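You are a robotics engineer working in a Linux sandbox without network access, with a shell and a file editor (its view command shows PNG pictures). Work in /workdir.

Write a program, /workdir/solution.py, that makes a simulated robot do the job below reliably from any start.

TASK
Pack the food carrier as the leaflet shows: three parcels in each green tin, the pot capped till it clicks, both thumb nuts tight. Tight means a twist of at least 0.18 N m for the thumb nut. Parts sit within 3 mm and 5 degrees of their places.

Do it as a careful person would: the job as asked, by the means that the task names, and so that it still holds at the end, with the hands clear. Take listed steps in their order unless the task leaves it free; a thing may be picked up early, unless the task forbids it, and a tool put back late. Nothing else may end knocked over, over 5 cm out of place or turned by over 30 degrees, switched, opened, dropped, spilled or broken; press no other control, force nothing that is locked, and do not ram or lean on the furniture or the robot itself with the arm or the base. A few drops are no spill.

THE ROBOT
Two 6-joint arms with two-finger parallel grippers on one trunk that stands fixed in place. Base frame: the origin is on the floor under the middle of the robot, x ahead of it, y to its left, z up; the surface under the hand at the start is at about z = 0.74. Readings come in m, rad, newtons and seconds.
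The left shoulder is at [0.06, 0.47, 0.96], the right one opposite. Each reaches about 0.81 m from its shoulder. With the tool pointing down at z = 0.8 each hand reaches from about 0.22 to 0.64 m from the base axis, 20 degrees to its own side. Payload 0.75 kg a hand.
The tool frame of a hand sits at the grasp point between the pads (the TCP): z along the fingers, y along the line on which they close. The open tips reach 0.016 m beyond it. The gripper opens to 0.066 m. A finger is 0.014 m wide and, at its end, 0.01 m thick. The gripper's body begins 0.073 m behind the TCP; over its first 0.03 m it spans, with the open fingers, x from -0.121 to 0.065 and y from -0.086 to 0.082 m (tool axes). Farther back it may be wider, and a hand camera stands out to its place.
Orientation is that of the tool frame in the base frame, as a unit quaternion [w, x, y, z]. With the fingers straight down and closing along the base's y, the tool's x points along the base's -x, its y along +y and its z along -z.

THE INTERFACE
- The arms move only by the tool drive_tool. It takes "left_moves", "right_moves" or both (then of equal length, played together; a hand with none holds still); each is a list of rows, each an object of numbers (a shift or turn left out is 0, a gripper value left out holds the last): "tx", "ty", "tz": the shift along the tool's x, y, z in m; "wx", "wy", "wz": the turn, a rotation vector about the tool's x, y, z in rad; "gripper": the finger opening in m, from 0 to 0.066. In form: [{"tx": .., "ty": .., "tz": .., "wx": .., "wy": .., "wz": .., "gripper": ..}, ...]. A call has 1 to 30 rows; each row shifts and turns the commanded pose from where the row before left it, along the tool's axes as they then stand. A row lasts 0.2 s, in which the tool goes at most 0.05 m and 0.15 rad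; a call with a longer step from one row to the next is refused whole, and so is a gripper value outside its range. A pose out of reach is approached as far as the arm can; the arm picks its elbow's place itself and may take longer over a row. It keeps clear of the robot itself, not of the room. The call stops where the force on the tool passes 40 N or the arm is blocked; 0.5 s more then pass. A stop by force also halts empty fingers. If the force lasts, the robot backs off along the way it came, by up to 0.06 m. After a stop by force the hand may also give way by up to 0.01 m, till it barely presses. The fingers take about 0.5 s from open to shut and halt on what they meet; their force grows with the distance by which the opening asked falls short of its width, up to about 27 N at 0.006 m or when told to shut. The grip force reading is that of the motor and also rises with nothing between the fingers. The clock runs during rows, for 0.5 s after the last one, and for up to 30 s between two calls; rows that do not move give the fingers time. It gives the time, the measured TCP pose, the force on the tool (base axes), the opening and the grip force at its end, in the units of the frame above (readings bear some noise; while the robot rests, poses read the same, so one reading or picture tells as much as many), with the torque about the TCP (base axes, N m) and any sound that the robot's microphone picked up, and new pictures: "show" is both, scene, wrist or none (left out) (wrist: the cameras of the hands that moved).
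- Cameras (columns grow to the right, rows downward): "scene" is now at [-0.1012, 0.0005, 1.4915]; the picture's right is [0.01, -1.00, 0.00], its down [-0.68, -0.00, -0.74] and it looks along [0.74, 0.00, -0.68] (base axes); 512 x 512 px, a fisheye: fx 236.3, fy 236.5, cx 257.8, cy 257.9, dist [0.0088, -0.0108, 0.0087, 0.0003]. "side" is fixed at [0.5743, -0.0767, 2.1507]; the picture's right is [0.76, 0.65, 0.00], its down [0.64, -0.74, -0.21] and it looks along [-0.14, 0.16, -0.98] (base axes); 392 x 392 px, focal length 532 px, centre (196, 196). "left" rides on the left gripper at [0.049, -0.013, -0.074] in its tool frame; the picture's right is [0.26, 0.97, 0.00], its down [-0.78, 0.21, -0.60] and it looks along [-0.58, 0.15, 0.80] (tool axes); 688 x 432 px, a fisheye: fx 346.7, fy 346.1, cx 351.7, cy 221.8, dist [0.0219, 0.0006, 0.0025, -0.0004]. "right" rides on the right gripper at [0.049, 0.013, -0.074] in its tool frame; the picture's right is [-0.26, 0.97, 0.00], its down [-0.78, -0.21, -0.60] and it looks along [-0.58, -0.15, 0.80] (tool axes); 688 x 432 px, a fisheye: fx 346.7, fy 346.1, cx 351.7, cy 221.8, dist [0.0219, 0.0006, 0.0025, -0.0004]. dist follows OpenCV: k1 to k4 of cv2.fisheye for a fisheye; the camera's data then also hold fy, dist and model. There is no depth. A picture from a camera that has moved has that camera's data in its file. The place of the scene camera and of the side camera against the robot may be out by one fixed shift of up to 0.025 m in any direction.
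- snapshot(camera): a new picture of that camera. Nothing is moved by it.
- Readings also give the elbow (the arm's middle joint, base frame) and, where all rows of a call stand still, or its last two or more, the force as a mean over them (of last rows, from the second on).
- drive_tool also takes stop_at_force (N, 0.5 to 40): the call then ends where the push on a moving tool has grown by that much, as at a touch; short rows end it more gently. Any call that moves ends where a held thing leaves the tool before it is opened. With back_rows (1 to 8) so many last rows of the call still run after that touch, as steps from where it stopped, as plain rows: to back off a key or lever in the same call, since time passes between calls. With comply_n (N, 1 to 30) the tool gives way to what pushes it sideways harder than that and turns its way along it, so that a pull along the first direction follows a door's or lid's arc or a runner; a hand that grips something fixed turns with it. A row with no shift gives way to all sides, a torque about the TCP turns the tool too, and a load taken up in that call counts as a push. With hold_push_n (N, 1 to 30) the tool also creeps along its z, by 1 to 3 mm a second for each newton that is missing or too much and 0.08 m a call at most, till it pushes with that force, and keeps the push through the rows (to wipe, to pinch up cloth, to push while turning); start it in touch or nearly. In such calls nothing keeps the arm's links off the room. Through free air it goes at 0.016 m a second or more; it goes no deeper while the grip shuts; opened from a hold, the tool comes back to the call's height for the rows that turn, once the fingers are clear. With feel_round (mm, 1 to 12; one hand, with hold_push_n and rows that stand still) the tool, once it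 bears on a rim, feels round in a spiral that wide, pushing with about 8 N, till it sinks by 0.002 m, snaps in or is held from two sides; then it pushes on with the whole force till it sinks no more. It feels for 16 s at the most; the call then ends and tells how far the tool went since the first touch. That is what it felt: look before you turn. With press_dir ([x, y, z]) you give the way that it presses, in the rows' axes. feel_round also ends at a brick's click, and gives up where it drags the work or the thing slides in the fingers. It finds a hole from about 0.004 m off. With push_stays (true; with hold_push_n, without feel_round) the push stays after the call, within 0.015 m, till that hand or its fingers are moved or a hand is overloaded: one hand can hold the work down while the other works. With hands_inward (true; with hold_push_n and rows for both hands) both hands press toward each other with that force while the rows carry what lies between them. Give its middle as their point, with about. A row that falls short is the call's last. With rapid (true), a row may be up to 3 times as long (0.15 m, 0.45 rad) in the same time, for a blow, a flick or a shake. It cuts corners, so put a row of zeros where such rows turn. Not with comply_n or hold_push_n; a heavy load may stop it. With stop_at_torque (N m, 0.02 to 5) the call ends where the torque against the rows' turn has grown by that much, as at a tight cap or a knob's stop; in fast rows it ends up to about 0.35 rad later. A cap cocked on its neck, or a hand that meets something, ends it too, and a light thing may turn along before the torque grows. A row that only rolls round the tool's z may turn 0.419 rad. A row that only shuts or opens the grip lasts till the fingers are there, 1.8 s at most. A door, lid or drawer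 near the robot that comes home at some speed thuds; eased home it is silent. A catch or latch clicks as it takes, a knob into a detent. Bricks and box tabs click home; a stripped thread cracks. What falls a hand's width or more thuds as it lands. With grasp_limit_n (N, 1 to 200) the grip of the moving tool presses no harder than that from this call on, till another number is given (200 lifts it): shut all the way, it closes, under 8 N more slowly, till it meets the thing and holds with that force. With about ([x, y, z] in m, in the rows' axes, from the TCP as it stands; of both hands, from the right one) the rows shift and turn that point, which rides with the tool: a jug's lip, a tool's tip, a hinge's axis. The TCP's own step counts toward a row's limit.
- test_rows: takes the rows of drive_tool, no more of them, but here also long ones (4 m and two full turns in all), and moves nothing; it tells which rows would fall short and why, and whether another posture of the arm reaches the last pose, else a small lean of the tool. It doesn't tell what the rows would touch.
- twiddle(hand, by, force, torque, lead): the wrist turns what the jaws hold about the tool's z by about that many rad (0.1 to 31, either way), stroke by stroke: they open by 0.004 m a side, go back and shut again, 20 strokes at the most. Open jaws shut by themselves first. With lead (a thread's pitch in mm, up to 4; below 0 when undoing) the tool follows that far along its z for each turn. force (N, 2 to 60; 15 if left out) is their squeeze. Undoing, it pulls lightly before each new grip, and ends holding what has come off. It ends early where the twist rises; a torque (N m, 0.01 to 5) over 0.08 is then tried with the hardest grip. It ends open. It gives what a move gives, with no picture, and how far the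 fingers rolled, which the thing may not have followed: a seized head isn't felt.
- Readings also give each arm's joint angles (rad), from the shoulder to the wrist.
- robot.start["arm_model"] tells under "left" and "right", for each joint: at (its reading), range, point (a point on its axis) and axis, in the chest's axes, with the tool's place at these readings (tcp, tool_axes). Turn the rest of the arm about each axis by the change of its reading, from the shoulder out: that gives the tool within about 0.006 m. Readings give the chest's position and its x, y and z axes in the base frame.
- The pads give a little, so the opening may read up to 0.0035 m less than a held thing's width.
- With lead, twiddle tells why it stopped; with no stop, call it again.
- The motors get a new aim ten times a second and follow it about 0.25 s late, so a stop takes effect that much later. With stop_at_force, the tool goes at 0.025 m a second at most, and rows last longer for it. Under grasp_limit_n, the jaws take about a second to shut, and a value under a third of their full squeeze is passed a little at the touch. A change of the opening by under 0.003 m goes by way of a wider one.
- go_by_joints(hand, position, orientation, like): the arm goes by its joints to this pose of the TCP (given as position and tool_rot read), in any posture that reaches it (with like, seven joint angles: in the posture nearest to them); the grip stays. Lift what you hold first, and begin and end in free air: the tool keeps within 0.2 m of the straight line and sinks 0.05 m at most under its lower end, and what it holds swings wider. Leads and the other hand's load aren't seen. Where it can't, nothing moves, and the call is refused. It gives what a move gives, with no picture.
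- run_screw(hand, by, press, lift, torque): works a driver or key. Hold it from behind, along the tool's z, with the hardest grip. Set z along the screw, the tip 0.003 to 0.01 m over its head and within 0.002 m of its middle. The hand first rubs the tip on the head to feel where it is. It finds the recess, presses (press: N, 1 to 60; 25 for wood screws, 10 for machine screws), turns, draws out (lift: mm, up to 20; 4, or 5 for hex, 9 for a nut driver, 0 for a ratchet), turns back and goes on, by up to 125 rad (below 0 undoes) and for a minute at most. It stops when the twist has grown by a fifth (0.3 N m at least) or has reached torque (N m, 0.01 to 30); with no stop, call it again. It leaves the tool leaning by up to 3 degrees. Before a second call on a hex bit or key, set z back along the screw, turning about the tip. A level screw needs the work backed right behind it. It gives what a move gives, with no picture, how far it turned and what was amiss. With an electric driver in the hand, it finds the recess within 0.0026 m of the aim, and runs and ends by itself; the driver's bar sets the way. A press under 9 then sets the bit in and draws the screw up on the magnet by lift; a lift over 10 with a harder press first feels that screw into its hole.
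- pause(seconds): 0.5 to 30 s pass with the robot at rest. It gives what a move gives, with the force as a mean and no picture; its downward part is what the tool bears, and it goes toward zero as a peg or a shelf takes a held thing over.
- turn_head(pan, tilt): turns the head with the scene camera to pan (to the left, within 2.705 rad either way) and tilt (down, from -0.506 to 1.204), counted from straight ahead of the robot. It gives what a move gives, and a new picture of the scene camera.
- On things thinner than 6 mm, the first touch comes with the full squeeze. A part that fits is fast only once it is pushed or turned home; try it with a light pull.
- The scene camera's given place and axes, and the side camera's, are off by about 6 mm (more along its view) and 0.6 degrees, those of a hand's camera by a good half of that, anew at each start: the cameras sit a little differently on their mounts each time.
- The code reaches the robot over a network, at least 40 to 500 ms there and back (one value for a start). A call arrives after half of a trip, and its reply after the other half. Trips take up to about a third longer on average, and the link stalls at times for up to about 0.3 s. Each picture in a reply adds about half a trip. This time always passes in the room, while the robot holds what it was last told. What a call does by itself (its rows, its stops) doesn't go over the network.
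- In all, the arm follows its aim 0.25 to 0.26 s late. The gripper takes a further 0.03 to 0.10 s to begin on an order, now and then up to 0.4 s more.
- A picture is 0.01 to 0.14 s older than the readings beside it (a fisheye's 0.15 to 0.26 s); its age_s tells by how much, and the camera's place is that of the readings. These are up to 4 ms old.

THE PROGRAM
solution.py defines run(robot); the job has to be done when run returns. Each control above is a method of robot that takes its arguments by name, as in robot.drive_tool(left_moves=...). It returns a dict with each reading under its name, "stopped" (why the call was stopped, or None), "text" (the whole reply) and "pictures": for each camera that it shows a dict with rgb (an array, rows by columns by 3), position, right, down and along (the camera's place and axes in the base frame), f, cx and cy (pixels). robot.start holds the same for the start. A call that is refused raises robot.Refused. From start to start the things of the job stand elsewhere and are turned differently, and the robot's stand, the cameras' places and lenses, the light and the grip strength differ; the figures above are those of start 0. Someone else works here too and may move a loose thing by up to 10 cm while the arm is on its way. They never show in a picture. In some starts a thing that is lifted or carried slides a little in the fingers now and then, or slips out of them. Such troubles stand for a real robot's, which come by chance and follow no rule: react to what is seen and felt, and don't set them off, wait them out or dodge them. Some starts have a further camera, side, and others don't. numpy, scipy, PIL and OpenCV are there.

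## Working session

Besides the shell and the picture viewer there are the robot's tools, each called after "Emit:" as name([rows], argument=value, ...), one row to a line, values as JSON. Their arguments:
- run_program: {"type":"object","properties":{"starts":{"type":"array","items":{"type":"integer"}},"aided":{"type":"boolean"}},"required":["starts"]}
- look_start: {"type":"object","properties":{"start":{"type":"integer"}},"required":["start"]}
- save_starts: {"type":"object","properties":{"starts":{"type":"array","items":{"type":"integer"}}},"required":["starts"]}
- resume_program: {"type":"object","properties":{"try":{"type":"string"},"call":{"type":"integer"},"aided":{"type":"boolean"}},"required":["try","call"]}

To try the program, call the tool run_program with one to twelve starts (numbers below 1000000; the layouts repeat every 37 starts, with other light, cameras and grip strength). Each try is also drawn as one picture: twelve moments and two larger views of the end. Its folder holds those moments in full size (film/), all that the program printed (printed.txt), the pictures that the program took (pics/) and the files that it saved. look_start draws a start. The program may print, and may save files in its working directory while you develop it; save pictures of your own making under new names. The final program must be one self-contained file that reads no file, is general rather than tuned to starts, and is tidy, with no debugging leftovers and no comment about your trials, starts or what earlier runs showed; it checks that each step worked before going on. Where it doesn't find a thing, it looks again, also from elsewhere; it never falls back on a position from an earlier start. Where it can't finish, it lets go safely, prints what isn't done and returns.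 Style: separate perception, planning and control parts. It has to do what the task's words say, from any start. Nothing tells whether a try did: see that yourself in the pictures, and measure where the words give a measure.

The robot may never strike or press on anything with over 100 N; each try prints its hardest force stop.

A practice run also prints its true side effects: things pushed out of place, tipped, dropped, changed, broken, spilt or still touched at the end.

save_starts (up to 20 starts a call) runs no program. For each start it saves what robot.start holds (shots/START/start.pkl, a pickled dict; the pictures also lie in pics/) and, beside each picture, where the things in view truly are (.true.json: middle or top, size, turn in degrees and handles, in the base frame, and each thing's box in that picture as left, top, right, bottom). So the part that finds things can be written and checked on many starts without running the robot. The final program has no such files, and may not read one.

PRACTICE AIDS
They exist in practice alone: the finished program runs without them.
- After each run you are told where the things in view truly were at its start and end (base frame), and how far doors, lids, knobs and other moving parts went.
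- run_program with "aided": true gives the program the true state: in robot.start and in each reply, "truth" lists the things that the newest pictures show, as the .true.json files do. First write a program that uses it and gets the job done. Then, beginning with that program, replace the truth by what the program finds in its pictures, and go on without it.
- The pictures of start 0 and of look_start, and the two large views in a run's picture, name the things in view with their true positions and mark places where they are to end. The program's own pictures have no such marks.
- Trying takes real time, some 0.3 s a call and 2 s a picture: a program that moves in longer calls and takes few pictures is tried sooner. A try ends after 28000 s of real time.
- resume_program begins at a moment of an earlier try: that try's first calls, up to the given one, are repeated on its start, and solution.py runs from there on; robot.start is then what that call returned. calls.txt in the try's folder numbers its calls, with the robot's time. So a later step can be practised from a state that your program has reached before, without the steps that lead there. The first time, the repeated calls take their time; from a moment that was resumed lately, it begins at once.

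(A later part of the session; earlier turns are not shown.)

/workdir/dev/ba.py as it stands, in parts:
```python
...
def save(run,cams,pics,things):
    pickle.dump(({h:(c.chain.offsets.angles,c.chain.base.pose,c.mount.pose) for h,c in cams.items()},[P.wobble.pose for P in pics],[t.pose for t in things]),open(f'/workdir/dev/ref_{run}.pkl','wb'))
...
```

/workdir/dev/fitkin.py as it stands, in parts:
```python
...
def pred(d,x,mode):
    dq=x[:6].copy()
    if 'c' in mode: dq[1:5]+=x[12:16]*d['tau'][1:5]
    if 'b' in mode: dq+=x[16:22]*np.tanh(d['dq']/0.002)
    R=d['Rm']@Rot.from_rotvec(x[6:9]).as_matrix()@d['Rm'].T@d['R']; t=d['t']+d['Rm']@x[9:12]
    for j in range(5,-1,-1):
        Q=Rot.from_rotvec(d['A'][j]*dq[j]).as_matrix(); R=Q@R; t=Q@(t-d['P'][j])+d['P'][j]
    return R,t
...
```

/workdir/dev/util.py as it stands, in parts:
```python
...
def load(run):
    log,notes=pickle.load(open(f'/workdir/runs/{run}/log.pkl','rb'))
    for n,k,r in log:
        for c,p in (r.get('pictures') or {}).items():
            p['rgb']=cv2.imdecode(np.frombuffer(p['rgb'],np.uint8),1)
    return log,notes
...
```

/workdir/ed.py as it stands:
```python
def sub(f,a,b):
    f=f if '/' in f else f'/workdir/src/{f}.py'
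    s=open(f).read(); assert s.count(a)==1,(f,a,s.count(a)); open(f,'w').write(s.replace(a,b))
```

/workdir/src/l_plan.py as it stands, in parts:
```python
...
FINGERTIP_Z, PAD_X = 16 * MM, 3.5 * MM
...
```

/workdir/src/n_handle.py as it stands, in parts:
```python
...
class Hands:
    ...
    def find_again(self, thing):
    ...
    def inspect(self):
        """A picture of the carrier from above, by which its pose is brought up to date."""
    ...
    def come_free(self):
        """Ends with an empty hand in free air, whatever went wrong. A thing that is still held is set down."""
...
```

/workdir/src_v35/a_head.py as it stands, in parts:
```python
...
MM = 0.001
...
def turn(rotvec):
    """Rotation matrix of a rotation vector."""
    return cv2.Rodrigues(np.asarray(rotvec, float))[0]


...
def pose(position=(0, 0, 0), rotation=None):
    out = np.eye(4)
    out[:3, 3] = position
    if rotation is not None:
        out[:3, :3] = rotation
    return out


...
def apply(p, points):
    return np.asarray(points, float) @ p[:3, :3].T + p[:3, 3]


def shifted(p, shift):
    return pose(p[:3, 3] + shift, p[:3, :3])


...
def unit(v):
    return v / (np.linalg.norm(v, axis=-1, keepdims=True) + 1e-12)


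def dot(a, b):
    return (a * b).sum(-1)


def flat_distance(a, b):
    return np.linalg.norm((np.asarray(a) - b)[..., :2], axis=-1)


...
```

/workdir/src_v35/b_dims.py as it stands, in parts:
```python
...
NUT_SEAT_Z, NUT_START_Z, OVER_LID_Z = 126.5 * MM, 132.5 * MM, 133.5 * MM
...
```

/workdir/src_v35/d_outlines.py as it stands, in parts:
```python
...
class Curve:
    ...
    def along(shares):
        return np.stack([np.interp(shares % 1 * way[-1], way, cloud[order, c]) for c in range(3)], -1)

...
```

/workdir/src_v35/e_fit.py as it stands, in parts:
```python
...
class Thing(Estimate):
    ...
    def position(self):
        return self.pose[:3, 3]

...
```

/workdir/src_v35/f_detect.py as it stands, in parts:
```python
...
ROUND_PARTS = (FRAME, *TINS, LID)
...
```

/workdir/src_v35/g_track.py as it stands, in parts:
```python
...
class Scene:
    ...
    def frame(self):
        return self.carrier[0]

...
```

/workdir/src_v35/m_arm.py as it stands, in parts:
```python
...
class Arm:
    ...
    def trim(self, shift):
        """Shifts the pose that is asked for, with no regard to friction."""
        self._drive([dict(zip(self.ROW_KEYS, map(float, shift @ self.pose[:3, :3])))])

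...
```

```bash
cd /workdir && grep -n 'checkpoint step 13' runs/037_start434/notes.txt; awk '$1>=700' runs/037_start434/notes.txt | grep -v '  slide \|test ok' | cut -c1-165 | head -150
```

```text
1315:696 == checkpoint step 13 t  cpu 165.00
701   r p [ 298.4 -353.  1026.9] e [-0.6  0.2 -2.6 -0.2  0.3  0. ] F [ 0.6 -0.2  1. ] w 27.90 
702 plan thumb nut right relay 7.63 tilt 0.00 grip [ 0.5 -0.9 22. ] goal [324. -24. 744.]
703   r p [ 298.4 -352.9 1026.9] e [-0.6  0.3 -2.6 -0.2  0.3  0. ] F [1.8 0.4 1. ] w 65.90 
705   r p [ 489.3 -242.6  820.6] e [-3.   2.1 -1.4 -0.5  0.3  0.1] F [1.4 0.2 5.2] w 65.90 
706   fit thumb nut [-0.8 -0.5  0.1 -0.  -0.   0.5] support 0.95 0.95
706 seen thumb nut [ 490.7 -244.7  740.1] yaw 30.5 tilt 0.0 err [-3.3  5.3  0.1] yaw -55.5 truetilt 0
707   r p [ 493.2 -245.1  781.8] e [ 1.7  0.  -0.3  0.   0.2  0.1] F [2.  0.8 4.2] w 41.90 
708   fit thumb nut [ 0.3 -0.1  0.  -0.  -0.  -0.1] support 0.80 0.92
708 near thumb nut [ 491.  -244.8  740.1] yaw 30.4 tilt 0.0 err [-3.   5.2  0.1] yaw -55.6 truetilt 0
709   r p [ 490.8 -245.2  761.5] e [-1.   0.1 -0.5  0.  -0.1  0. ] F [-1.  -1.   3.8] w 41.90 
710   r p [ 490.7 -245.2  761.2] e [-1.1  0.1 -0.8  0.  -0.1  0. ] F [-5.9 -2.5  4.2] w 24.80 
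711   r p [ 492.9 -243.5  796.9] e [ 1.1  1.8 -0.1  0.3 -0.3  0.2] F [ 9.3  4.5 -6.8] w 24.80 
712   fit thumb nut [-0.6 -0.5 -0.3 -0.2  0.3 -0. ] support 0.87 0.93
712   fit thumb nut [-0.6 -0.6 -0.4 -0.2  0.3 -0.6] support 0.88 0.93
712   fit thumb nut [-0.5 -0.6 -0.5 -0.7  1.  -1.6] support 0.85 0.88
712   fit thumb nut [-0.7 -0.6 -0.1 -0.7  0.7  1.3] support 0.87 0.91
712 held thumb nut [ 492.6 -243.5  775.5] yaw 30.5 tilt 0.1 err [-3.4  5.5 -0.5] yaw -54.5 truetilt 0
714   r p [324.8 -27.3 782.7] e [ 0.5 -3.5 -2.7 -0.4 -0.6 -0.1] F [0.4 2.4 4. ] w 24.80 
715   fit thumb nut [ 0.   0.1 -0.  -0.2  0.2 -0. ] support 0.78 0.92
715   fit thumb nut [ 0.1  0.1 -0.2 -0.2  0.2 -0.4] support 0.78 0.90
715   fit thumb nut [ 0.1  0.1 -0.1 -1.   0.8 -0.1] support 0.77 0.92
715   fit thumb nut [ 0.2  0.2 -0.2 -1.1  0.7 -2.6] support 0.80 0.91
715 held thumb nut [324.7 -27.6 761.2] yaw 59.9 tilt 0.7 err [-4.3  3.5 -0.8] yaw -54.1 truetilt 1
716   r p [326.  -22.1 765.7] e [ 1.8  1.8  0.2 -0.1 -0.2  0.5] F [ -6.  -11.3   2.8] w 24.80 
717   r p [326.1 -21.7 765.7] e [ 1.9  2.2  0.2  0.1 -0.2  0.4] F [-4.4 -8.2  3.6] w 36.70 
718   r p [325.7 -20.9 809.9] e [-0.4  0.8 -0.9 -0.1  0.1  0.3] F [ 2.5  5.  -7.7] w 36.70 
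720   r p [ 297.4 -352.6 1029.4] e [-2.6 -2.6 -0.6  0.7  0.2  0. ] F [1.1 1.3 5.8] w 36.70 
721   l p [ 328.1  500.9 1024.8] e [-1.2 -0.9 -3.  -0.2  0.5 -0. ] F [-2.4 -0.5 -2.2] w 42.00 
723   l p [ 328.2  501.  1024.6] e [-1.1 -0.8 -3.2 -0.2  0.6 -0.1] F [-4.1 -0.9 -1.8] w 27.90 
724 plan thumb nut left direct 4.55 tilt 0.00 grip [-0.7  0.7 22. ] goal [391.1 135.7 872.3]
725   l p [ 327.9  501.1 1024.6] e [-1.4 -0.7 -3.1 -0.2  0.7 -0. ] F [-2.  -0.1 -1.5] w 65.90 
727   l p [341.6   7.5 880.9] e [16.7 30.  54.9  1.6  0.1  7.4] F [-10.4  16.3  -0.7] w 65.90 
728   l p [325.2 -18.7 817.2] e [ 0.3  3.8 -8.8  1.6  0.  -0.1] F [ 2.4 -3.1  4. ] w 65.90 
729   fit thumb nut [-1.1 -0.  -0.1  0.   0.   2. ] support 0.90 0.90
729 seen thumb nut [324.8 -22.3 743.9] yaw 62.4 tilt 0.0 err [-5.2  3.7 -0.1] yaw -52.6 truetilt 0
730   l p [324.6 -21.7 783.3] e [ 0.7  0.9 -2.5  0.2 -0.   0.2] F [ 3.1 -5.   3.2] w 42.20 
731   fit thumb nut [ 0.3  0.1 -0.2  0.   0.  -0. ] support 0.95 0.95
731 near thumb nut [325.1 -22.2 743.7] yaw 62.4 tilt 0.0 err [-4.9  3.8 -0.3] yaw -52.6 truetilt 0
732   l p [324.5 -21.7 767.2] e [ 0.3  0.7  1.6  0.1 -0.1 -0.1] F [-2.   2.5  4.1] w 42.20 
733   l p [324.6 -22.  766.9] e [ 0.4  0.4  1.2 -0.  -0.1 -0.1] F [ 1.6 -1.6  4.3] w 25.00 
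734   l p [324.5 -23.1 801.1] e [ 0.3 -0.6  0.4  0.2  0.1 -0.1] F [ 5.6 -9.9 -6.7] w 24.90 
735   fit thumb nut [-0.4 -0.2  0.  -0.  -0.   0. ] support 0.52 0.84
735   fit thumb nut [-0.6 -0.2 -0.2 -0.   0.   0.1] support 0.50 0.81
735   fit thumb nut [-0.7 -0.1 -0.4 -2.9 -1.   0.3] support 0.52 0.78
735   fit thumb nut [ 0.8  0.5  2.5 -2.  -1.3 -6.7] support 0.50 0.79
735 held thumb nut [324.5 -23.4 777.9] yaw 62.4 tilt 0.3 err [-5.5  3.6 -0.1] yaw -52.6 truetilt 1
737   l p [391.2 137.6 936.5] e [ 0.4  1.8 -0.  -0.6  0.1  0. ] F [ 1.2 -2.1  3.5] w 24.90 
738   fit thumb nut [-0.1 -0.2 -0.3  0.2 -0.1  0. ] support 0.82 0.91
738   fit thumb nut [-0.2 -0.4 -0.7  0.1 -0.1  0.6] support 0.77 0.85
738   fit thumb nut [-0.2 -0.4 -0.6  0.4 -0.3  0.9] support 0.77 0.85
738   fit thumb nut [-0.   1.3  1.9 -0.  -0.3  6.1] support 0.73 0.81
738 held thumb nut [391.4 137.  913. ] yaw 98.4 tilt 0.4 err [-6.6  3.1 -1. ] yaw -52.6 truetilt 1
738   fit lid [ 0.2 -0.3 -0.1 -0.  -0.  -0. ] support 0.47 1.00
738 base frame [379.8 213.8 739.8] yaw 98.4 tilt 0.1 err [-6.2  4.7 -0.2] yaw 0.4 truetilt 0
739   l p [389.7 135.8 933.7] e [-1.5 -0.  -0.1  0.   0.2  0.2] F [-10.4  10.4  -3.2] w 24.90 
740   fit thumb nut [-0.  -0.1 -0.2  0.1 -0.1  0. ] support 0.78 0.87
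740   fit thumb nut [-0.1 -0.3 -0.5  0.1 -0.   0.4] support 0.77 0.85
740   fit thumb nut [-0.1 -0.2 -0.4  0.1 -0.4  1. ] support 0.78 0.87
740   fit thumb nut [-0.1 -0.2 -0.3  0.5 -0.3  0.6] support 0.80 0.87
740 held thumb nut [389.7 135.3 909.9] yaw 98.5 tilt 0.3 err [-6.3  3.3 -1.1] yaw -52.5 truetilt 1
740   fit lid [-0.2  0.1 -0.  -0.  -0.  -0. ] support 0.46 1.00
740 base frame [379.7 213.8 739.8] yaw 98.3 tilt 0.1 err [-6.3  4.8 -0.2] yaw 0.3 truetilt 0
741   l p [392.  134.2 907.1] e [ 0.9 -1.8  0.2  0.2 -0.  -0.3] F [ 3.  -3.1  3.2] w 24.90 
742   l p [389.6 136.3 905.5] e [-1.4  0.2 -1.5 -0.   0.3  0. ] F [ 1.4 -1.   2.5] w 24.90 
743   l p [391.9 135.7 908.8] e [ 0.8 -0.3  1.8 -0.2 -0.4  0.2] F [-1.6  1.6  2.7] w 24.90 
744   l p [390.6 136.6 905.8] e [-0.4  0.5 -1.1  0.1  0.2 -0.4] F [-1.5  1.6  3.4] w 24.90 
745   l p [391.1 136.3 907. ] e [ 0.1  0.3  0.  -0.1 -0.   0.4] F [-3.   1.8  1.1] w 24.90 
746   l p [391.2 135.3 896.8] e [ 0.1 -0.8  2.3 -0.3 -0.2 -0.1] F [ 0.2 -1.9  3.8] w 24.90 
747   fit thumb nut [-0.   0.1 -0.   0.1  0.   0. ] support 0.78 0.89
747   fit thumb nut [-0.   0.1  0.   0.1  0.   0.2] support 0.80 0.89
747   fit thumb nut [ 0.   0.2  0.3  0.8  0.1 -0.2] support 0.73 0.81
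747   fit thumb nut [ 0.8  0.9  2.1  0.6  0.2 -8. ] support 0.75 0.83
747 held thumb nut [391.3 134.7 873. ] yaw 98.3 tilt 0.2 err [-6.7  3.7 -1. ] yaw -52.7 truetilt 1
748   l p [390.6 135.6 897.5] e [-0.5 -0.5  3.  -0.1 -0.1 -0.1] F [-3.5  2.4 -1.8] w 24.90 
749   l p [390.7 135.6 897.6] e [ 0.1  0.   0.1  0.  -0.   0. ] F [ 0.3 -0.1 -0.3] w 24.90 
750   l p [390.6 135.1 897.6] e [ 0.1 -0.5  0.1  0.  -0.2 -0.2] F [-0.6 -0.7 -0.2] w 24.90 
750    j6 -149.03 tq -3.24 sq 22.20 ame[386, 209, 809]y-82t0 lid[387, 209, 883]y-82t0 nut[398, 130, 883]y85t1
751   l p [390.8 135.  897.8] e [ 0.3 -0.6  0.3 -0.  -0.2 -0.2] F [-3.2  2.2  0.3] w 31.50 
752   l p [391.7 134.4 897.7] e [ 1.2 -1.2  0.2 -0.2 -0.4 -0.2] F [-1.5  0.8  1. ] w 31.50 
753   l p [393.2 133.8 897.3] e [ 2.6 -1.8 -0.2 -0.6 -0.7 -0.2] F [ 3.4 -4.2  4. ] w 31.50 
754   l p [391.8 134.9 893.9] e [ 1.3 -0.7 -3.5 -0.4 -0.6 -0.3] F [ 4.2 -4.5  3.4] w 31.50 
755   l p [391.6 135.1 891.2] e [ 1.1 -0.5 -6.3 -0.6 -0.7 -0.4] F [-3.   2.5  0.1] w 31.50 
756   fit thumb nut [-0.3  1.1 -1.  -0.  -0.   0. ] support 0.77 0.87
756   fit thumb nut [-3.3  1.1 -0.9 -0.  -0.   0. ] support 0.77 0.87
756   fit thumb nut [-1.8 -1.4 -1.1 -0.  -0.   0. ] support 0.75 0.83
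756   fit thumb nut [ 1.1 -1.3 -1.2 -0.  -0.   0. ] support 0.73 0.81
756   fit thumb nut [ 2.7  1.2 -1.1 -0.  -0.   0. ] support 0.75 0.83
756   fit thumb nut [ 1.2  3.7 -1.  -0.  -0.  -0. ] support 0.75 0.85
756   fit thumb nut [-1.8  3.7 -0.9 -0.  -0.  -0. ] support 0.73 0.83
756 nut thumb nut [391.  135.8 872. ] yaw 98.3 tilt 0.3 err [-6.   4.8  0. ] yaw 13.3 truetilt 0 132.22
757   l p [391.2 135.5 891.2] e [ 0.7 -0.1 -6.2 -0.5 -0.5 -0.4] F [ 2.5 -2.9 -0.8] w 31.50 
758   l p [390.4 136.3 891.1] e [-0.1  0.6 -6.3 -0.3 -0.3 -0.4] F [ 4.5 -5.8 -0.6] w 31.50 
759   l p [389.6 137.  891.3] e [-0.8  1.3 -6.2 -0.1 -0.1 -0.3] F [-0.8  1.3 -2.7] w 31.50 
760   l p [389.2 137.3 891.5] e [-1.3  1.6 -6.   0.   0.  -0.3] F [-5.   5.6 -3.5] w 31.50 
761   l p [389.9 137.8 892.5] e [-0.6  2.1 -5.   0.   0.  -0.2] F [-5.3  6.  -1. ] w 25.10 
762   l p [387.2 135.3 892.6] e [-3.3 -0.3 -4.9  0.1  0.1 -0.2] F [-3.9  3.9  0.2] w 25.10 
762    j6 -148.91 tq 115.67 sq 22.30 ame[386, 208, 810]y-83t0 lid[386, 208, 883]y-83t0 nut[396, 130, 880]y147t1
763   l p [387.7 135.7 892.7] e [-2.8  0.1 -4.8  0.3 -0.  -0.2] F [-2.8  1.6 -3. ] w 32.00 
764   l p [390.6 135.6 894.3] e [ 0.1 -0.  -3.2 -0.  -0.3 -0.2] F [-8.2  5.9 -3. ] w 32.00 
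765   l p [392.7 135.7 896.3] e [ 2.2  0.  -1.2 -0.5 -0.2 -0.4] F [-2.5  2.9  0.5] w 32.00 
766   fit thumb nut [-1.7 -1.7 -1.  -0.   0.   0. ] support 0.65 0.75
766   fit thumb nut [-4.6 -1.8 -0.9 -0.   0.   0. ] support 0.67 0.77
766   fit thumb nut [-3.2 -4.3 -1.1 -0.   0.   0. ] support 0.65 0.75
766   fit thumb nut [-0.2 -4.2 -1.2 -0.   0.   0. ] support 0.67 0.77
766   fit thumb nut [ 1.3 -1.7 -1.1 -0.   0.   0. ] support 0.63 0.73
766   fit thumb nut [-0.1  0.8 -0.9 -0.   0.   0. ] support 0.63 0.75
766   fit thumb nut [-3.1  0.8 -0.8 -0.   0.  -0. ] support 0.63 0.76
766 nut thumb nut [389.4 134.1 871. ] yaw 98.3 tilt 0.3 err [-6.7  5.1 -0. ] yaw -49.7 truetilt 0 131.21
767   l p [392.9 134.3 895.2] e [ 2.4 -1.4 -2.3 -0.6 -0.6 -0.2] F [ 4.  -2.9  2.2] w 32.00 
768   l p [389.  133.7 891.1] e [-1.5 -2.  -6.3 -0.5 -0.4 -0.1] F [ 6.  -6.   3.1] w 32.00 
769   l p [389.7 133.7 890.8] e [-0.7 -1.9 -6.7 -0.6 -0.5  0.1] F [ 6.7 -6.8  4.3] w 24.60 
770   l p [389.1 133.1 890.7] e [-1.4 -2.5 -6.8 -0.7 -0.6  0.2] F [ 5.9 -5.1 -0.2] w 24.40 
770    j6 -148.51 tq 13.41 sq 22.20 ame[386, 207, 809]y-83t0 lid[385, 207, 883]y-83t0 nut[395, 128, 878]y-156t0
771   l p [388.5 134.8 890.5] e [-2.  -0.8 -7.  -0.2 -0.4 -0. ] F [-1.5  1.  -0.4] w 32.30 
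772   l p [387.9 135.5 890.7] e [-2.6 -0.1 -6.8 -0.  -0.2 -0. ] F [-3.3  4.8 -0.3] w 32.30 
773   l p [388.1 135.3 891. ] e [-2.4 -0.3 -6.5 -0.1 -0.2 -0.2] F [-7.2  7.4 -1.3] w 32.30 
774   l p [388.8 134.6 891.9] e [-1.7 -1.  -5.6 -0.2 -0.3 -0.2] F [-8.3  7.8 -3.1] w 32.30 
775   l p [390.4 132.7 894.6] e [-0.1 -3.  -2.8 -0.4 -0.5 -0.3] F [-1.4  2.1  1.1] w 32.30 
776   fit thumb nut [-1.2 -0.6 -1.3 -0.   0.  -0. ] support 0.73 0.80
776   fit thumb nut [-4.2 -0.6 -1.2 -0.   0.  -0. ] support 0.75 0.82
776   fit thumb nut [-2.7 -3.2 -1.3 -0.   0.  -0. ] support 0.75 0.82
776   fit thumb nut [ 0.3 -3.1 -1.4  0.   0.  -0. ] support 0.73 0.80
776   fit thumb nut [ 1.8 -0.5 -1.3 -0.   0.  -0.1] support 0.75 0.82
776   fit thumb nut [ 0.3  2.  -1.2 -0.   0.  -0. ] support 0.73 0.80
776   fit thumb nut [-2.7  2.  -1.1 -0.   0.  -0. ] support 0.73 0.80
776 nut thumb nut [388.2 133.5 869.7] yaw 98.3 tilt 0.3 err [-6.9  5.6 -0.3] yaw 74.3 truetilt 0 129.95
777   l p [390.9 132.3 893. ] e [ 0.4 -3.3 -4.5 -0.6 -0.8 -0.3] F [ 4.5 -3.6  2.8] w 32.30 
778   l p [388.4 133.6 888.7] e [-2.1 -2.  -8.7 -0.4 -0.6 -0.3] F [ 7.  -7.5  2. ] w 32.30 
779   l p [388.1 133.6 888.5] e [-2.4 -2.  -8.9 -0.4 -0.5 -0.2] F [ 5.  -5.6 -0.4] w 32.30 
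780   l p [387.5 133.8 888.3] e [-3.  -1.8 -9.2 -0.3 -0.4 -0.3] F [ 5.4 -5.6 -0.9] w 32.30 
781   l p [387.7 134.4 888.6] e [-2.8 -1.2 -8.9 -0.2 -0.5 -0.3] F [ 2.9 -2.6  0.1] w 24.60 
782   l p [381.4 131.3 887.9] e [-9.2 -4.3 -9.6 -0.1  0.1 -0.6] F [-1.8  0.3  0.7] w 24.20 
782    j6 -148.51 tq 106.67 sq 22.20 ame[384, 205, 809]y-86t0 lid[383, 205, 883]y-86t0 nut[389, 126, 878]y-87t0
783   l p [384.3 134.2 888. ] e [-6.2 -1.4 -9.5  0.   0.  -0.3] F [ 0.9 -1.1 -2.5] w 32.00 
784   l p [385.6 134.  890.6] e [-4.9 -1.6 -6.9  0.  -0.1 -0.3] F [-5.8  5.9 -3.9] w 31.90 
785   l p [387.7 133.3 892.8] e [-2.8 -2.3 -4.7 -0.1 -0.3 -0.4] F [-9.   6.9 -2.5] w 31.90 
786   l p [388.  133.3 893.2] e [-2.5 -2.3 -4.3 -0.2 -0.3 -0.3] F [-4.1  2.6 -0.4] w 31.90 
787   l p [389.6 132.8 893.3] e [-0.9 -2.8 -4.1 -0.5 -0.6 -0.3] F [ 0.8 -2.2  1.8] w 31.90 
788   l p [379.4 121.  893.5] e [-11.1 -14.7  -4.   -1.4  -0.2  -2.1] F [ 1.1 -7.7  5.1] w 31.20 
789   fit thumb nut [-2.9  1.7  0.9 -0.  -0.   0. ] support 0.00 0.00
789   fit thumb nut [-0.1  1.   0.3 -0.   0.  -0. ] support 0.02 0.04
789   fit thumb nut [ 0.4  0.6  0.   0.  -0.  -0. ] support 0.02 0.04
789   fit thumb nut [ 1.5  0.7 -0.2  0.  -0.  -0. ] support 0.02 0.04
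789   fit thumb nut [-2.4  1.1  0.9 -0.   0.  -0. ] support 0.02 0.03
789   fit thumb nut [-0.6 -0.4 -0.   0.  -0.  -0. ] support 0.02 0.03
789   fit thumb nut [-0.5 -0.3 -0.   0.  -0.   0. ] support 0.02 0.03
789 TROUBLE the thumb nut is not where it was
790   l p [379.4 121.2 893.4] e [-11.1 -14.5  -4.1  -1.3  -0.2  -2.1] F [ 1.4 -6.7  4.2] w 31.40 
791   l p [390.4 133.  937.5] e [11.  11.9 -5.9  1.3  0.4  2.1] F [-0.2  0.2 -8. ] w 32.20 
792   l p [390.7 132.6 938.2] e [11.3 11.5 -5.2  1.2  0.3  2.1] F [ 4.8 -5.3 -4.9] w 66.20 
```

```bash
cd /workdir && export OMP_NUM_THREADS=1 OPENBLAS_NUM_THREADS=1; cat > /tmp/t6.py <<'E'
import pickle,glob,numpy as np,sys
from scipy.spatial.transform import Rotation as Ro
np.set_printoptions(precision=1,suppress=True,linewidth=200)
S=[]
for f in sorted(glob.glob('/workdir/runs/03[1-9]_start*/log.pkl')):
    try: D=pickle.load(open(f,'rb'))
    except Exception: continue
    L=D['log']; run=int(f.split('/')[-2][:3])
    for i,(n,k,r) in enumerate(L):
        if n=='drive_tool' and 'left_moves' in k and 'wz' in k['left_moves'][0] and len(k['left_moves'][0])<=2 and 0.02<r['left_grip_width']<0.028 and i>2:
            p=L[i-1][2]; pp=L[i-2][2]
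            if 'left_position' not in p or 'left_position' not in pp: continue
            ang=abs(p['left_joint angles'][-1]-r['left_joint angles'][-1])
            d=np.subtract(r['left_position'],p['left_position'])*1e3
            rad=np.array([p['left_position'][0]-.06,p['left_position'][1]-.47]); R=np.linalg.norm(rad); rad/=R
            S.append((run,int(f.split('start')[1].split('/')[0]),i,ang,p['left_force'][2],pp['left_force'][2],d[2],d[:2]@rad,d[:2]@[-rad[1],rad[0]],p['left_position'][2]*1e3,k.get('stop_at_torque',0),bool(r.get('stopped')),R,np.dot(p['left_force'][:2],rad)))
S=np.array(S,float); np.save('/tmp/strokes.npy',S)
long=S[(S[:,3]>3)&(S[:,11]==0)]
for name,A in (('old',long[long[:,0]<35]),('new',long[long[:,0]>=35])):
    print(name,len(A),'mean drag',np.hypot(A[:,7],A[:,8]).mean().round(2),'mean Fz',A[:,4].mean().round(2))
    for a,b in ((-9,-2),(-2,-1),(-1,0),(0,1),(1,2),(2,3),(3,4),(4,20)):
        m=(A[:,4]>a)&(A[:,4]<=b)
        if m.any(): print('  Fz',a,b,m.sum(),'drag mean/max',np.hypot(A[m,7],A[m,8]).mean().round(1),np.hypot(A[m,7],A[m,8]).max().round(1),'rad',A[m,7].mean().round(1),'tan',A[m,8].mean().round(1),'dz',A[m,6].mean().round(2))
    for a,b in ((880,887),(887,888),(888,889),(889,890),(890,892),(892,900)):
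        m=(A[:,9]>a)&(A[:,9]<=b)
        if m.any(): print('  z',a,b,m.sum(),'drag mean/max',np.hypot(A[m,7],A[m,8]).mean().round(1),np.hypot(A[m,7],A[m,8]).max().round(1))
    for a,b in ((.2,.3),(.3,.35),(.35,.4),(.4,.45),(.45,.6)):
        m=(A[:,12]>a)&(A[:,12]<=b)
        if m.any(): print('  R',a,b,m.sum(),'drag mean/max',np.hypot(A[m,7],A[m,8]).mean().round(1),np.hypot(A[m,7],A[m,8]).max().round(1),'rad',A[m,7].mean().round(1),'tan',A[m,8].mean().round(1))
E
python3 /tmp/t6.py; diff src_v33/n_handle2.py src/n_handle2.py
```

```text
old 222 mean drag 1.12 mean Fz 1.06
  Fz -9 -2 2 drag mean/max 1.3 1.8 rad -0.4 tan -1.1 dz -0.4
  Fz -2 -1 4 drag mean/max 1.2 3.3 rad -0.2 tan -1.0 dz -0.15
  Fz -1 0 55 drag mean/max 1.1 2.9 rad -0.3 tan -0.5 dz -0.36
  Fz 0 1 76 drag mean/max 1.1 4.7 rad -0.2 tan -0.4 dz -0.38
  Fz 1 2 25 drag mean/max 1.0 2.8 rad -0.5 tan -0.4 dz -0.52
  Fz 2 3 33 drag mean/max 1.0 2.8 rad -0.3 tan -0.2 dz -0.62
  Fz 3 4 14 drag mean/max 1.7 3.7 rad -0.4 tan -0.4 dz -0.56
  Fz 4 20 13 drag mean/max 0.9 3.2 rad -0.4 tan -0.2 dz -0.61
  z 887 888 1 drag mean/max 0.8 0.8
  z 888 889 4 drag mean/max 1.5 3.8
  z 889 890 16 drag mean/max 1.3 4.1
  z 890 892 67 drag mean/max 1.1 4.7
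  z 892 900 134 drag mean/max 1.1 3.7
  R 0.2 0.3 80 drag mean/max 0.9 3.2 rad -0.4 tan -0.1
  R 0.3 0.35 29 drag mean/max 1.2 4.7 rad -0.2 tan -0.4
  R 0.35 0.4 66 drag mean/max 1.2 4.1 rad -0.4 tan -0.4
  R 0.4 0.45 14 drag mean/max 0.9 1.6 rad -0.0 tan -0.5
  R 0.45 0.6 33 drag mean/max 1.3 3.8 rad -0.2 tan -1.0
new 173 mean drag 1.41 mean Fz 0.72
  Fz -9 -2 2 drag mean/max 0.9 1.2 rad -0.9 tan 0.2 dz -0.25
  Fz -2 -1 7 drag mean/max 1.8 3.7 rad -0.8 tan -1.0 dz 0.04
  Fz -1 0 50 drag mean/max 1.6 6.9 rad -0.5 tan -1.1 dz -0.39
  Fz 0 1 60 drag mean/max 1.7 8.9 rad -0.5 tan -1.1 dz -0.31
  Fz 1 2 26 drag mean/max 1.0 3.5 rad -0.5 tan -0.3 dz -0.47
  Fz 2 3 17 drag mean/max 0.8 1.6 rad -0.4 tan -0.1 dz -0.52
  Fz 3 4 6 drag mean/max 0.8 2.3 rad -0.1 tan -0.3 dz -0.63
  Fz 4 20 5 drag mean/max 1.1 2.2 rad -0.2 tan -1.0 dz -0.74
  z 887 888 7 drag mean/max 3.8 8.9
  z 888 889 5 drag mean/max 4.4 6.0
  z 889 890 22 drag mean/max 2.2 6.9
  z 890 892 65 drag mean/max 1.3 7.2
  z 892 900 74 drag mean/max 0.9 3.7
  R 0.2 0.3 46 drag mean/max 0.8 2.8 rad -0.5 tan -0.1
  R 0.3 0.35 25 drag mean/max 1.2 2.6 rad -0.6 tan -0.7
  R 0.35 0.4 61 drag mean/max 1.1 5.6 rad -0.5 tan -0.4
  R 0.4 0.45 7 drag mean/max 1.7 3.5 rad -0.4 tan -1.5
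  R 0.45 0.6 34 drag mean/max 2.8 8.9 rad -0.5 tan -2.6
26c26,27
<         self.hands.confirm(self.nut, self.arm.look(), spread_of(2, 1.5, 0.2, 1))
---
>         if not refit_from(SMALL_SHIFTS, self.arm.look(), [self.nut], spread_of(2, 1.5, 0.2, 1)):
>             raise Trouble('the thumb nut is not where it was')
41,42c42,46
<         off = self.grip_point - apply(self.arm.pose, (0, 0, FINGERTIP_Z))
<         if np.linalg.norm(off) > 0.7 * MM:
---
>         """Brings the fingertips round the nut. Friction may swallow a first correction, so a large miss gets more of them."""
>         for tolerance in np.array([0.7, 1.8, 1.8, 1.8]) * MM:
>             off = self.grip_point - apply(self.arm.pose, (0, 0, FINGERTIP_Z))
>             if np.linalg.norm(off) < tolerance:
>                 break
```

```bash
cd /workdir && export OMP_NUM_THREADS=1 OPENBLAS_NUM_THREADS=1; cat > /tmp/t7.py <<'E'
import re,glob,numpy as np
np.set_printoptions(precision=1,suppress=True,linewidth=200)
def arr(s): return np.array(s.split(),float)
rows=[];pred=[]
for f in sorted(glob.glob('/workdir/runs/03[1-9]_start*/notes.txt')):
    run=int(f.split('/')[-2][:3]); st=int(f.split('start')[1].split('/')[0]); P=[];nut=None;foot=None;pend=None
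    for l in open(f):
        m=re.match(r'\s*(\d+)\s+l p \[(.*?)\] e \[(.*?)\] F \[(.*?)\] w (\S+)(.*)',l)
        if m: P.append((int(m[1]),arr(m[2]),arr(m[4]),float(m[5]),m[6].strip())); continue
        m=re.match(r'\s*(\d+) nut thumb nut \[(.*?)\].* (\S+)$',l)
        if m:
            new=arr(m[2])
            if pend is not None: pred.append((run,*(pend[0]-new)[:2],*(pend[1]-new)[:2],*(pend[2]-new)[:2]))
            pend=None; nut=new; h=float(m[3]); foot=nut[2]-h; continue
        if 'checkpoint' in l or 'TROUBLE' in l: nut=None; pend=None
        m=re.match(r'\s*(\d+)\s+j6 (\S+) tq (\S+)',l)
        if m and nut is not None:
            a,b,c=P[-3],P[-2],P[-1]; pend=(nut,c[1],c[1]-b[1]+nut)
            R=np.hypot(*(c[1][:2]-(60,470)))
            rows.append((run,st,c[0],float(m[2]),b[1][2]-16-foot,h,np.hypot(*(a[1]-nut)[:2]),b[2][2],R,np.hypot(*(c[1]-b[1])[:2]),bool(c[4]),float(m[3])))
A=np.array(rows); pred=np.array(pred)
full=A[(A[:,3]<-140)&(A[:,10]==0)]
print(len(A),len(full))
def tab(A,col,edges,name):
    for a,b in zip(edges,edges[1:]):
        m=(A[:,col]>a)&(A[:,col]<=b)
        if m.any(): print(f'  {name} {a}..{b} n={m.sum()} drag mean {A[m,9].mean():.1f} p90 {np.percentile(A[m,9],90):.1f} max {A[m,9].max():.1f}  |tq| {np.abs(A[m,11]).mean():.0f}')
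for name,m in (('near',full[:,8]<440),('far',full[:,8]>=440)):
    print(name); B=full[m]
    tab(B,4,[120,132,133,134,135,136,138,150],'tips'); tab(B,6,[0,.5,1,1.5,2,3,9],'off'); tab(B,7,[-9,-.5,.5,1.5,3,20],'Fz')
print('seated strokes tips',np.percentile(A[A[:,5]<127.5,4],[0,5,25,50,75,95,100]))
for k,n in ((1,'stale'),(3,'tips'),(5,'moved')):
    e=np.hypot(pred[:,k],pred[:,k+1]); print(n,e.mean().round(2),np.percentile(e,[50,90,99,100]))
for c in (0.5,1,1.5,2):
    d=pred[:,1:3]-pred[:,3:5]; n=np.linalg.norm(d,axis=1,keepdims=True)+1e-9; e=np.linalg.norm(pred[:,3:5]+d*np.minimum(1,c/n),axis=1); print('clip',c,e.mean().round(2),np.percentile(e,[50,90,99,100]))
for w in (.5,.7):
    e=np.linalg.norm(pred[:,3:5]*w+pred[:,1:3]*(1-w),axis=1); print('blend',w,e.mean().round(2),np.percentile(e,[50,90,99,100]))
E
python3 /tmp/t7.py; awk '$1>=905 && $1<=945' runs/037_start439/notes.txt | grep -v '  slide \|test ok\| fit ' | cut -c1-150
```

```text
698 380
near
  tips 120..132 n=4 drag mean 1.8 p90 2.3 max 2.4  |tq| 36
  tips 132..133 n=21 drag mean 1.6 p90 2.7 max 4.5  |tq| 53
  tips 133..134 n=82 drag mean 0.9 p90 1.6 max 2.8  |tq| 74
  tips 134..135 n=53 drag mean 1.1 p90 2.0 max 5.6  |tq| 67
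  tips 135..136 n=68 drag mean 1.1 p90 2.1 max 3.8  |tq| 56
  tips 136..138 n=91 drag mean 0.9 p90 1.7 max 3.0  |tq| 51
  tips 138..150 n=3 drag mean 0.8 p90 1.3 max 1.5  |tq| 27
  off 0..0.5 n=72 drag mean 1.0 p90 2.0 max 3.5  |tq| 65
  off 0.5..1 n=106 drag mean 0.9 p90 2.1 max 4.0  |tq| 63
  off 1..1.5 n=78 drag mean 1.0 p90 1.8 max 4.5  |tq| 58
  off 1.5..2 n=39 drag mean 1.1 p90 1.7 max 5.6  |tq| 51
  off 2..3 n=24 drag mean 1.3 p90 2.2 max 2.8  |tq| 58
  off 3..9 n=1 drag mean 3.0 p90 3.0 max 3.0  |tq| 14
  Fz -9..-0.5 n=31 drag mean 1.2 p90 2.8 max 4.0  |tq| 54
  Fz -0.5..0.5 n=134 drag mean 0.9 p90 1.8 max 4.5  |tq| 55
  Fz 0.5..1.5 n=70 drag mean 1.1 p90 2.4 max 5.6  |tq| 70
  Fz 1.5..3 n=57 drag mean 1.0 p90 1.8 max 3.5  |tq| 62
  Fz 3..20 n=30 drag mean 1.1 p90 1.9 max 3.2  |tq| 69
far
  tips 120..132 n=5 drag mean 3.1 p90 5.4 max 5.9  |tq| 52
  tips 132..133 n=11 drag mean 3.8 p90 6.9 max 7.0  |tq| 46
  tips 133..134 n=6 drag mean 1.4 p90 2.8 max 4.2  |tq| 35
  tips 134..135 n=9 drag mean 1.7 p90 3.2 max 6.3  |tq| 45
  tips 135..136 n=7 drag mean 1.3 p90 2.3 max 2.8  |tq| 34
  tips 136..138 n=20 drag mean 1.1 p90 3.1 max 3.7  |tq| 54
  off 0..0.5 n=4 drag mean 2.4 p90 5.1 max 6.9  |tq| 32
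  off 0.5..1 n=25 drag mean 2.2 p90 5.2 max 7.0  |tq| 38
  off 1..1.5 n=16 drag mean 1.8 p90 4.9 max 5.9  |tq| 44
  off 1.5..2 n=6 drag mean 2.0 p90 3.9 max 4.8  |tq| 74
  off 2..3 n=6 drag mean 1.1 p90 2.3 max 3.7  |tq| 70
  off 3..9 n=1 drag mean 2.0 p90 2.0 max 2.0  |tq| 51
  Fz -9..-0.5 n=11 drag mean 2.3 p90 6.3 max 6.9  |tq| 41
  Fz -0.5..0.5 n=30 drag mean 2.3 p90 5.2 max 7.0  |tq| 48
  Fz 0.5..1.5 n=9 drag mean 1.3 p90 2.7 max 4.7  |tq| 55
  Fz 1.5..3 n=5 drag mean 0.8 p90 1.0 max 1.1  |tq| 38
  Fz 3..20 n=3 drag mean 0.7 p90 0.8 max 0.8  |tq| 46
seated strokes tips [131.6 132.5 133.  133.3 133.7 134.6 136.3]
stale 0.8 [0.5 1.8 4.  5.9]
tips 0.97 [0.8 1.7 3.3 5.8]
moved 0.85 [0.7 1.7 3.4 4.9]
clip 0.5 0.73 [0.6 1.4 2.9 5.4]
clip 1 0.67 [0.5 1.4 2.7 5. ]
clip 1.5 0.69 [0.5 1.5 2.7 4.6]
clip 2 0.71 [0.5 1.6 2.9 4.2]
blend 0.5 0.75 [0.6 1.4 2.6 4.6]
blend 0.7 0.8 [0.7 1.4 2.7 5.1]
905   l p [363.3 143.1 943.5] e [-0.8  0.3 -1.9  0.2  0.2 -0.1] F [-2.2  1.8  1.3] w 37.90 
907   l p [337.2  61.3 912.8] e [-0.6 -0.6 -1.1  0.4 -0.1 -0. ] F [ 2.1 -2.1  4.2] w 37.90 
908 nut thumb nut [338.7  61.7 866.7] yaw 83.0 tilt 0.1 err [-1.3  3.7 -1.3] yaw 6.0 truetilt 0 127.30
909   l p [338.5  62.1 907.6] e [-0.2  0.4 -1.3  0.   0.6 -0.1] F [-3.4  3.6  2.7] w 37.90 
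910   l p [339.7  61.7 891.6] e [ 1.   0.   2.2  0.  -0.1  0.2] F [ 1.4 -1.1  4.5] w 37.90 
911   l p [338.5  61.8 889.3] e [-1.2  0.1 -2.3  0.1 -0.1 -0.2] F [ 1.7 -2.7  4.3] w 37.90 
912   l p [339.   62.2 888.3] e [ 0.5  0.4 -1.   0.1 -0.   0.1] F [-1.2  1.1 -2.4] w 37.90 
913   l p [339.5  61.7 888.5] e [ 0.5 -0.5  0.2 -0.1 -0.2 -0.1] F [-0.7  0.3 -3. ] w 31.90 
914   l p [339.2  61.4 888.4] e [ 0.2 -0.8  0.1 -0.1 -0.2  0. ] F [ 1.5  0.2 -3.2] w 31.90 
915   l p [337.9  61.8 887.8] e [-0.9 -0.4 -0.5 -0.1  0.  -0.4] F [ 3.1 -4.1 -2. ] w 31.90 
916 nut thumb nut [337.1  62.9 867.2] yaw 83.0 tilt 0.1 err [-2.9  4.9 -0.8] yaw 6.0 truetilt 0 127.76
917   l p [338.1  61.6 887.2] e [-0.7 -0.6 -1.1 -0.2 -0.1 -0.4] F [  8.5 -13.6   0.2] w 31.90 
918   l p [337.4  62.7 886.3] e [-1.4  0.5 -2.  -0.   0.1 -0.4] F [  9.9 -14.   -2. ] w 31.90 
919   l p [337.1  63.  887.7] e [-1.7  0.8 -0.6 -0.1 -0.  -0.4] F [ 10.4 -14.9  -3.1] w 31.90 
920   l p [337.1  64.5 887.9] e [-1.6  2.3 -0.4  0.2  0.   0. ] F [ 4.5 -6.3 -0.7] w 24.90 
921   l p [330.8  61.8 887.7] e [-8.  -0.3 -0.6  0.3  0.3 -0.3] F [ 2.2 -4.6  0. ] w 24.10 
921    j6 -148.51 tq 12.00 sq 19.20 ame[348, 135, 809]y-99t0 lid[348, 135, 883]y-99t0 nut[361, 213, 874]y-173t0 nut[335, 57, 875]y-28t0
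922   l p [334.6  63.4 888.7] e [-4.2  1.3  0.4  0.2  0.1 -0.1] F [ 4.1 -6.3 -2.6] w 32.20 
923   l p [334.7  63.4 889. ] e [-4.1  1.3  0.7  0.2  0.1 -0.1] F [-2.6  1.8 -4.5] w 32.20 
924   l p [337.1  62.9 891.6] e [-1.8  0.8  3.3 -0.1 -0.1 -0.2] F [-4.7  5.9 -3.7] w 32.20 
925   l p [337.5  62.7 891.8] e [-1.4  0.6  3.5 -0.1 -0.1 -0.2] F [-1.2  0.7 -1.7] w 32.20 
926   l p [338.7  61.2 891.8] e [-0.2 -0.9  3.5 -0.6 -0.4 -0.2] F [ 1.2 -3.1  1.5] w 32.20 
927   l p [338.5  62.3 891.6] e [-0.2  0.1  3.3 -0.5 -0.2 -0.3] F [ 1.9 -4.8  3.3] w 32.30 
928 TROUBLE the thumb nut is not where it was
929   l p [338.5  62.3 891.4] e [-0.2  0.1  3.1 -0.5 -0.2 -0.2] F [ 3.  -3.3  1.6] w 32.30 
930   l p [338.5  62.9 937.6] e [-0.1  0.6 -3.8  0.4  0.2 -0. ] F [ 0.6 -1.6 -6.6] w 32.20 
931   l p [338.5  62.7 938.7] e [-0.1  0.4 -2.7  0.4  0.2 -0. ] F [ 0.8 -0.1 -7.2] w 66.00 
933   l p [360.9 146.6 943.6] e [ 0.6  0.8 -3.   0.   0.3  0.1] F [-2.1  2.4  1.7] w 66.00 
934 frame frame [341.  136.3 739.4] yaw 83.1 tilt 0.1 err [-3.   4.2 -0.6] yaw -2.9 truetilt 0
936   l p [353.2 140.9 947.7] e [-0.7 -0.6  1.  -0.  -0.2 -0.1] F [-0.5  0.4  3.4] w 66.00 
937 frame frame [340.7 135.8 739.4] yaw 85.9 tilt 0.1 err [-3.3  3.8 -0.6] yaw -0.1 truetilt 0
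938   l p [352.7 141.  946.1] e [-0.5  0.1 -1.6  0.2  0.2 -0. ] F [-4.8  4.7 -0.3] w 38.20 
940   l p [336.3  57.4 913.5] e [ 1.3  0.5 -0.4  0.1 -0.2 -0.1] F [ 1.  -2.2  5.1] w 38.20 
941 nut thumb nut [336.3  56.7 866.2] yaw 85.9 tilt 0.1 err [-1.7  3.7 -0.8] yaw 4.9 truetilt 0 126.81
942   l p [336.7  56.4 890. ] e [ 0.3 -0.3  0.6  0.1 -0.1 -0.1] F [ 2.4 -1.9  4.4] w 38.20 
943   l p [336.3  56.5 889.8] e [-0.1 -0.2  0.4  0.2 -0.1  0.2] F [-0.1 -0.2 -0.9] w 38.20 
944   l p [336.1  56.3 890. ] e [-0.2 -0.2  0.2 -0.   0.1  0. ] F [-1.3  2.1 -1.7] w 31.90 
945   l p [336.1  56.2 890. ] e [-0.2 -0.3  0.2 -0.1  0.1  0. ] F [ 3.3 -6.2  1.2] w 31.90 
```

```bash
cd /workdir && python3 - <<'E'
from ed import sub
sub('b_dims','126.5 * MM, 132.5 * MM, 133.5 * MM','126.5 * MM, 132.5 * MM, 134.7 * MM')
sub('n_handle2','''        """Brings the fingertips round the nut. Friction may swallow a first correction, so a large miss gets more of them."""
        for tolerance in np.array([0.7, 1.8, 1.8, 1.8]) * MM:
            off = self.grip_point - apply(self.arm.pose, (0, 0, FINGERTIP_Z))
            if np.linalg.norm(off) < tolerance:
                break
            self.arm.trim(0.8 * off)
''','''        """Brings the fingertips round the nut. Friction may swallow a correction, so more follow, but none toward the lid."""
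        if np.linalg.norm(self.grip_point - self.tips) > 0.7 * MM:
            self.arm.trim(0.8 * (self.grip_point - self.tips))
        for _ in range(3):
            x, y, z = self.grip_point - self.tips
            if np.hypot(x, y) < 2.2 * MM and self.tips[2] > self.frame.position[2] + OVER_LID_Z - 1.2 * MM:
                break
            self.arm.trim(0.7 * np.array([x, y, max(z, 0.0)]))
''')
sub('n_handle2','''    def find_nut(self):''','''    @property
    def tips(self):
        return apply(self.arm.pose, (0, 0, FINGERTIP_Z))

    def find_nut(self):''')
sub('n_handle2','''        """Grips and turns. Returns whether a stop on torque has ended the turn."""''','''        """Grips and turns, which may draw the carrier along. Returns whether a stop on torque has ended the turn."""''')
sub('n_handle2','''        if 'torque' in (arm.stopped or ''):''','''        drawn = (self.tips - self.nut.position) * (1, 1, 0)
        self.nut.pose = shifted(self.nut.pose, unit(drawn) * max(0.0, np.linalg.norm(drawn) - 1 * MM))
        if 'torque' in (arm.stopped or ''):''')
sub('n_job','''        """Frees the hand, and finds the carrier and the part in work anew."""
        at_carrier = self.scene.carrier and flat_distance(self.hands.arm.pose[:3, 3], self.scene.frame.position) < 0.15
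        self.hands.come_free()
        if self.part in self.scene.loose:
            self.hands.find_again(self.part)
        if at_carrier:
            self.hands.inspect()
''','''        """Frees the hand, and finds the carrier and the part in work anew: the carrier first, unless the part may cover it."""
        at_carrier = self.scene.carrier and flat_distance(self.hands.arm.pose[:3, 3], self.scene.frame.position) < 0.15
        self.hands.come_free()
        if at_carrier and self.part.kind not in ROUND_PARTS:
            self.hands.inspect()
        if self.part in self.scene.loose:
            self.hands.find_again(self.part)
        if at_carrier and self.part.kind in ROUND_PARTS:
            self.hands.inspect()
''')
E
awk '$1>=372 && $1<=425' runs/037_start417/notes.txt | grep -v '  slide \|test ok\| fit ' | cut -c1-150
```

```text
372   l p [409.5 319.5 869.3] e [-1.6  0.7 -1.6 -0.  -0.2 -0.3] F [ 0.3 -0.1 -8.2] w 32.20 
373   l p [409.5 319.5 869.5] e [-1.6  0.7 -1.4  0.  -0.1 -0.3] F [ 4.2 -1.2  0.8] w 66.00 
375   l p [392.8 330.3 937. ] e [-1.   1.3 -0.1 -0.1 -0.7  0.2] F [ 2.5 -0.5  5. ] w 66.00 
376 frame frame [375.8 321.1 739.4] yaw 91.3 tilt 0.1 err [-0.2  2.  -0.6] yaw 0.3 truetilt 0
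376 packed parcel [410.3 320.7 789.3] yaw -88.4 tilt 0.1 err [ 0.3  1.7 -0.2] yaw 0.6 truetilt 0 [-0.5 -0.7 -0.   0.   0.   0.3]
376 == checkpoint laid t  cpu 107.82
376 == checkpoint step 8 t  cpu 107.83
378   l p [ 332.2  498.7 1029.6] e [ 2.2 -1.3 -0.4 -0.3  0.4 -0.1] F [3.6 1.  5. ] w 66.00 
379   r p [ 298.4 -352.2 1028.8] e [-0.7 -1.1 -1.4 -0.2  0.2 -0. ] F [0.5 0.4 0. ] w 0.10 
380 pull parcel right [-95.9 -72.1   0. ]
381   r p [ 298.4 -352.2 1028.7] e [-0.7 -1.1 -1.5 -0.2  0.1 -0. ] F [3.9 1.  2.2] w 66.10 
383   r p [580.4 -93.2 811.9] e [-0.2 -2.9 -5.  -0.9  0.3  0.2] F [2.3 1.5 4.8] w 66.10 
384 seen parcel [641.1 -34.8 740. ] yaw 95.5 tilt 0.0 err [ 0.1  2.2 -0.5] yaw 0.5 truetilt 0
385   r p [579.9 -92.9 808.5] e [-0.5  0.3 -3.4  0.   0.1 -0. ] F [3.7 3.3 3.4] w 0.00 
386 test right hand would fall short: row 10 (row 10: joint 2 at its end (1 is at the shoulder); short by 0.004 m and 0.0 rad; no clear posture reache
387 test right hand would fall short: row 30 (row 30: joint 2 at its end (1 is at the shoulder); short by 0.011 m and 0.0 rad; no clear posture reache
387 TROUBLE the fingertips cannot get at the parcel
388   r p [579.8 -93.  808.1] e [-0.6  0.2 -3.8  0.   0.2 -0. ] F [3.8 2.2 3.3] w 0.00 
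389   r p [580.2 -92.4 860.4] e [ 0.5  0.7  2.3 -0.1  0.1  0. ] F [ 5.   2.9 -7.2] w 0.00 
390   r p [580.2 -92.1 861.6] e [ 0.5  1.   3.5  0.   0.1 -0.1] F [ 7.9  5.7 -5.5] w 65.80 
394   r p [ 555.5 -108.5  922.3] e [ 1.1  0.9 -2.4 -0.   0.2 -0.3] F [7.2 5.5 3.7] w 65.80 
395 found parcel [641.6 -35.1 739.8] yaw 95.7 tilt 0.1 err [ 0.6  1.9 -0.7] yaw 0.7 truetilt 0
396   r p [ 554.9 -108.7  920.7] e [-0.6 -0.2 -1.6 -0.1  0.1  0. ] F [9.2 6.4 2.9] w 0.10 
397 pull parcel right [-95.9 -72.1   0. ]
398   r p [ 554.1 -109.3  920.4] e [-1.4 -0.8 -1.9 -0.3  0.4  0. ] F [-1.6 -1.2  0.9] w 65.80 
400   r p [579.7 -90.1 821.1] e [-0.3  0.7  4.4  0.2 -0.   0.3] F [-3.  -3.4  3.6] w 65.80 
401 seen parcel [641.5 -34.5 739.8] yaw 95.8 tilt 0.1 err [ 0.5  2.5 -0.7] yaw 0.8 truetilt 0
402   r p [579.  -91.  816.4] e [-0.7 -0.9 -4.6 -0.2  0.  -0. ] F [7.8 5.8 2. ] w 0.00 
405   r p [636.9 -39.6 802.3] e [ 1.  -0.8 -0.  -0.3  0.2 -0.2] F [-16.9 -12.9   4.6] w 0.00 
406   r p [635.8 -39.3 781.7] e [-0.1 -0.5 -0.7  0.2 -0.2  0. ] F [0.  0.5 4.9] w 0.00 
407   r p [637.4 -37.8 772.4] e [ 1.5  1.   3.1  0.2 -0.2 -0.1] F [-12.6 -11.8   6.6] w 0.00 
408   r p [ 544.4 -106.2  773.4] e [ 2.2  3.   8.   0.7 -1.1 -0.1] F [12.1  8.4 -8.3] w 0.00 
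409   r p [ 541.7 -108.2  773.3] e [-0.5  1.   7.9  0.5 -0.8  0. ] F [10.9  9.6 -6.6] w 0.00 
410   r p [ 541.3 -108.3  773.2] e [-0.9  0.9  7.9  0.4 -0.7  0.2] F [-1.2  0.7 -3.7] w 0.00 
411   r p [ 543.5 -108.5  775. ] e [ 1.3  0.7  9.7  0.4 -0.6  0.1] F [-6.9 -3.9 -2.2] w 0.00 
411 slid parcel [641.5 -34.5 739.8] yaw 95.8 tilt 0.1  [-96.  -72.3   1.6]
412   r p [ 543.4 -108.5  807.1] e [-0.1 -0.1 -8.  -0.3  0.5  0.4] F [ 0.   0.  -8.4] w 0.00 
413   r p [ 545.  -109.4  808.6] e [ 1.5 -0.9 -6.4 -0.5  0.1  0.1] F [ 2.6  0.  -8.1] w 65.90 
417   r p [ 502.6 -151.2  942.8] e [ 2.4 -1.  -5.2  0.1  0.   0. ] F [-0.3  0.1  3.8] w 65.90 
418 rss 250
418 found parcel [555.3 -97.7 740.1] yaw 96.0 tilt 0.0 err [ 1.3  2.3 -0.4] yaw -0.0 truetilt 0
419   r p [ 503.1 -153.1  939.2] e [ 0.5 -1.9 -3.6 -0.4  0.2 -0. ] F [-3.4 -2.2  0.6] w 42.20 
421   r p [ 503.1 -153.1  939.1] e [ 0.5 -1.9 -3.7 -0.4  0.2 -0. ] F [-0.9 -0.7  1.7] w 33.00 
422 plan parcel right relay 7.96 tilt 25.00 grip [-1.9  0.  22. ] goal [360.  48. 744.]
423   r p [ 503.1 -153.1  938.9] e [ 0.5 -1.9 -3.9 -0.5  0.2 -0. ] F [-1.   0.4  2.5] w 65.80 
425   r p [ 557.2 -112.2  817. ] e [ 0.4  0.  -2.3 -0.4  0.2 -0.1] F [3.4 2.7 4.7] w 65.80 
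```

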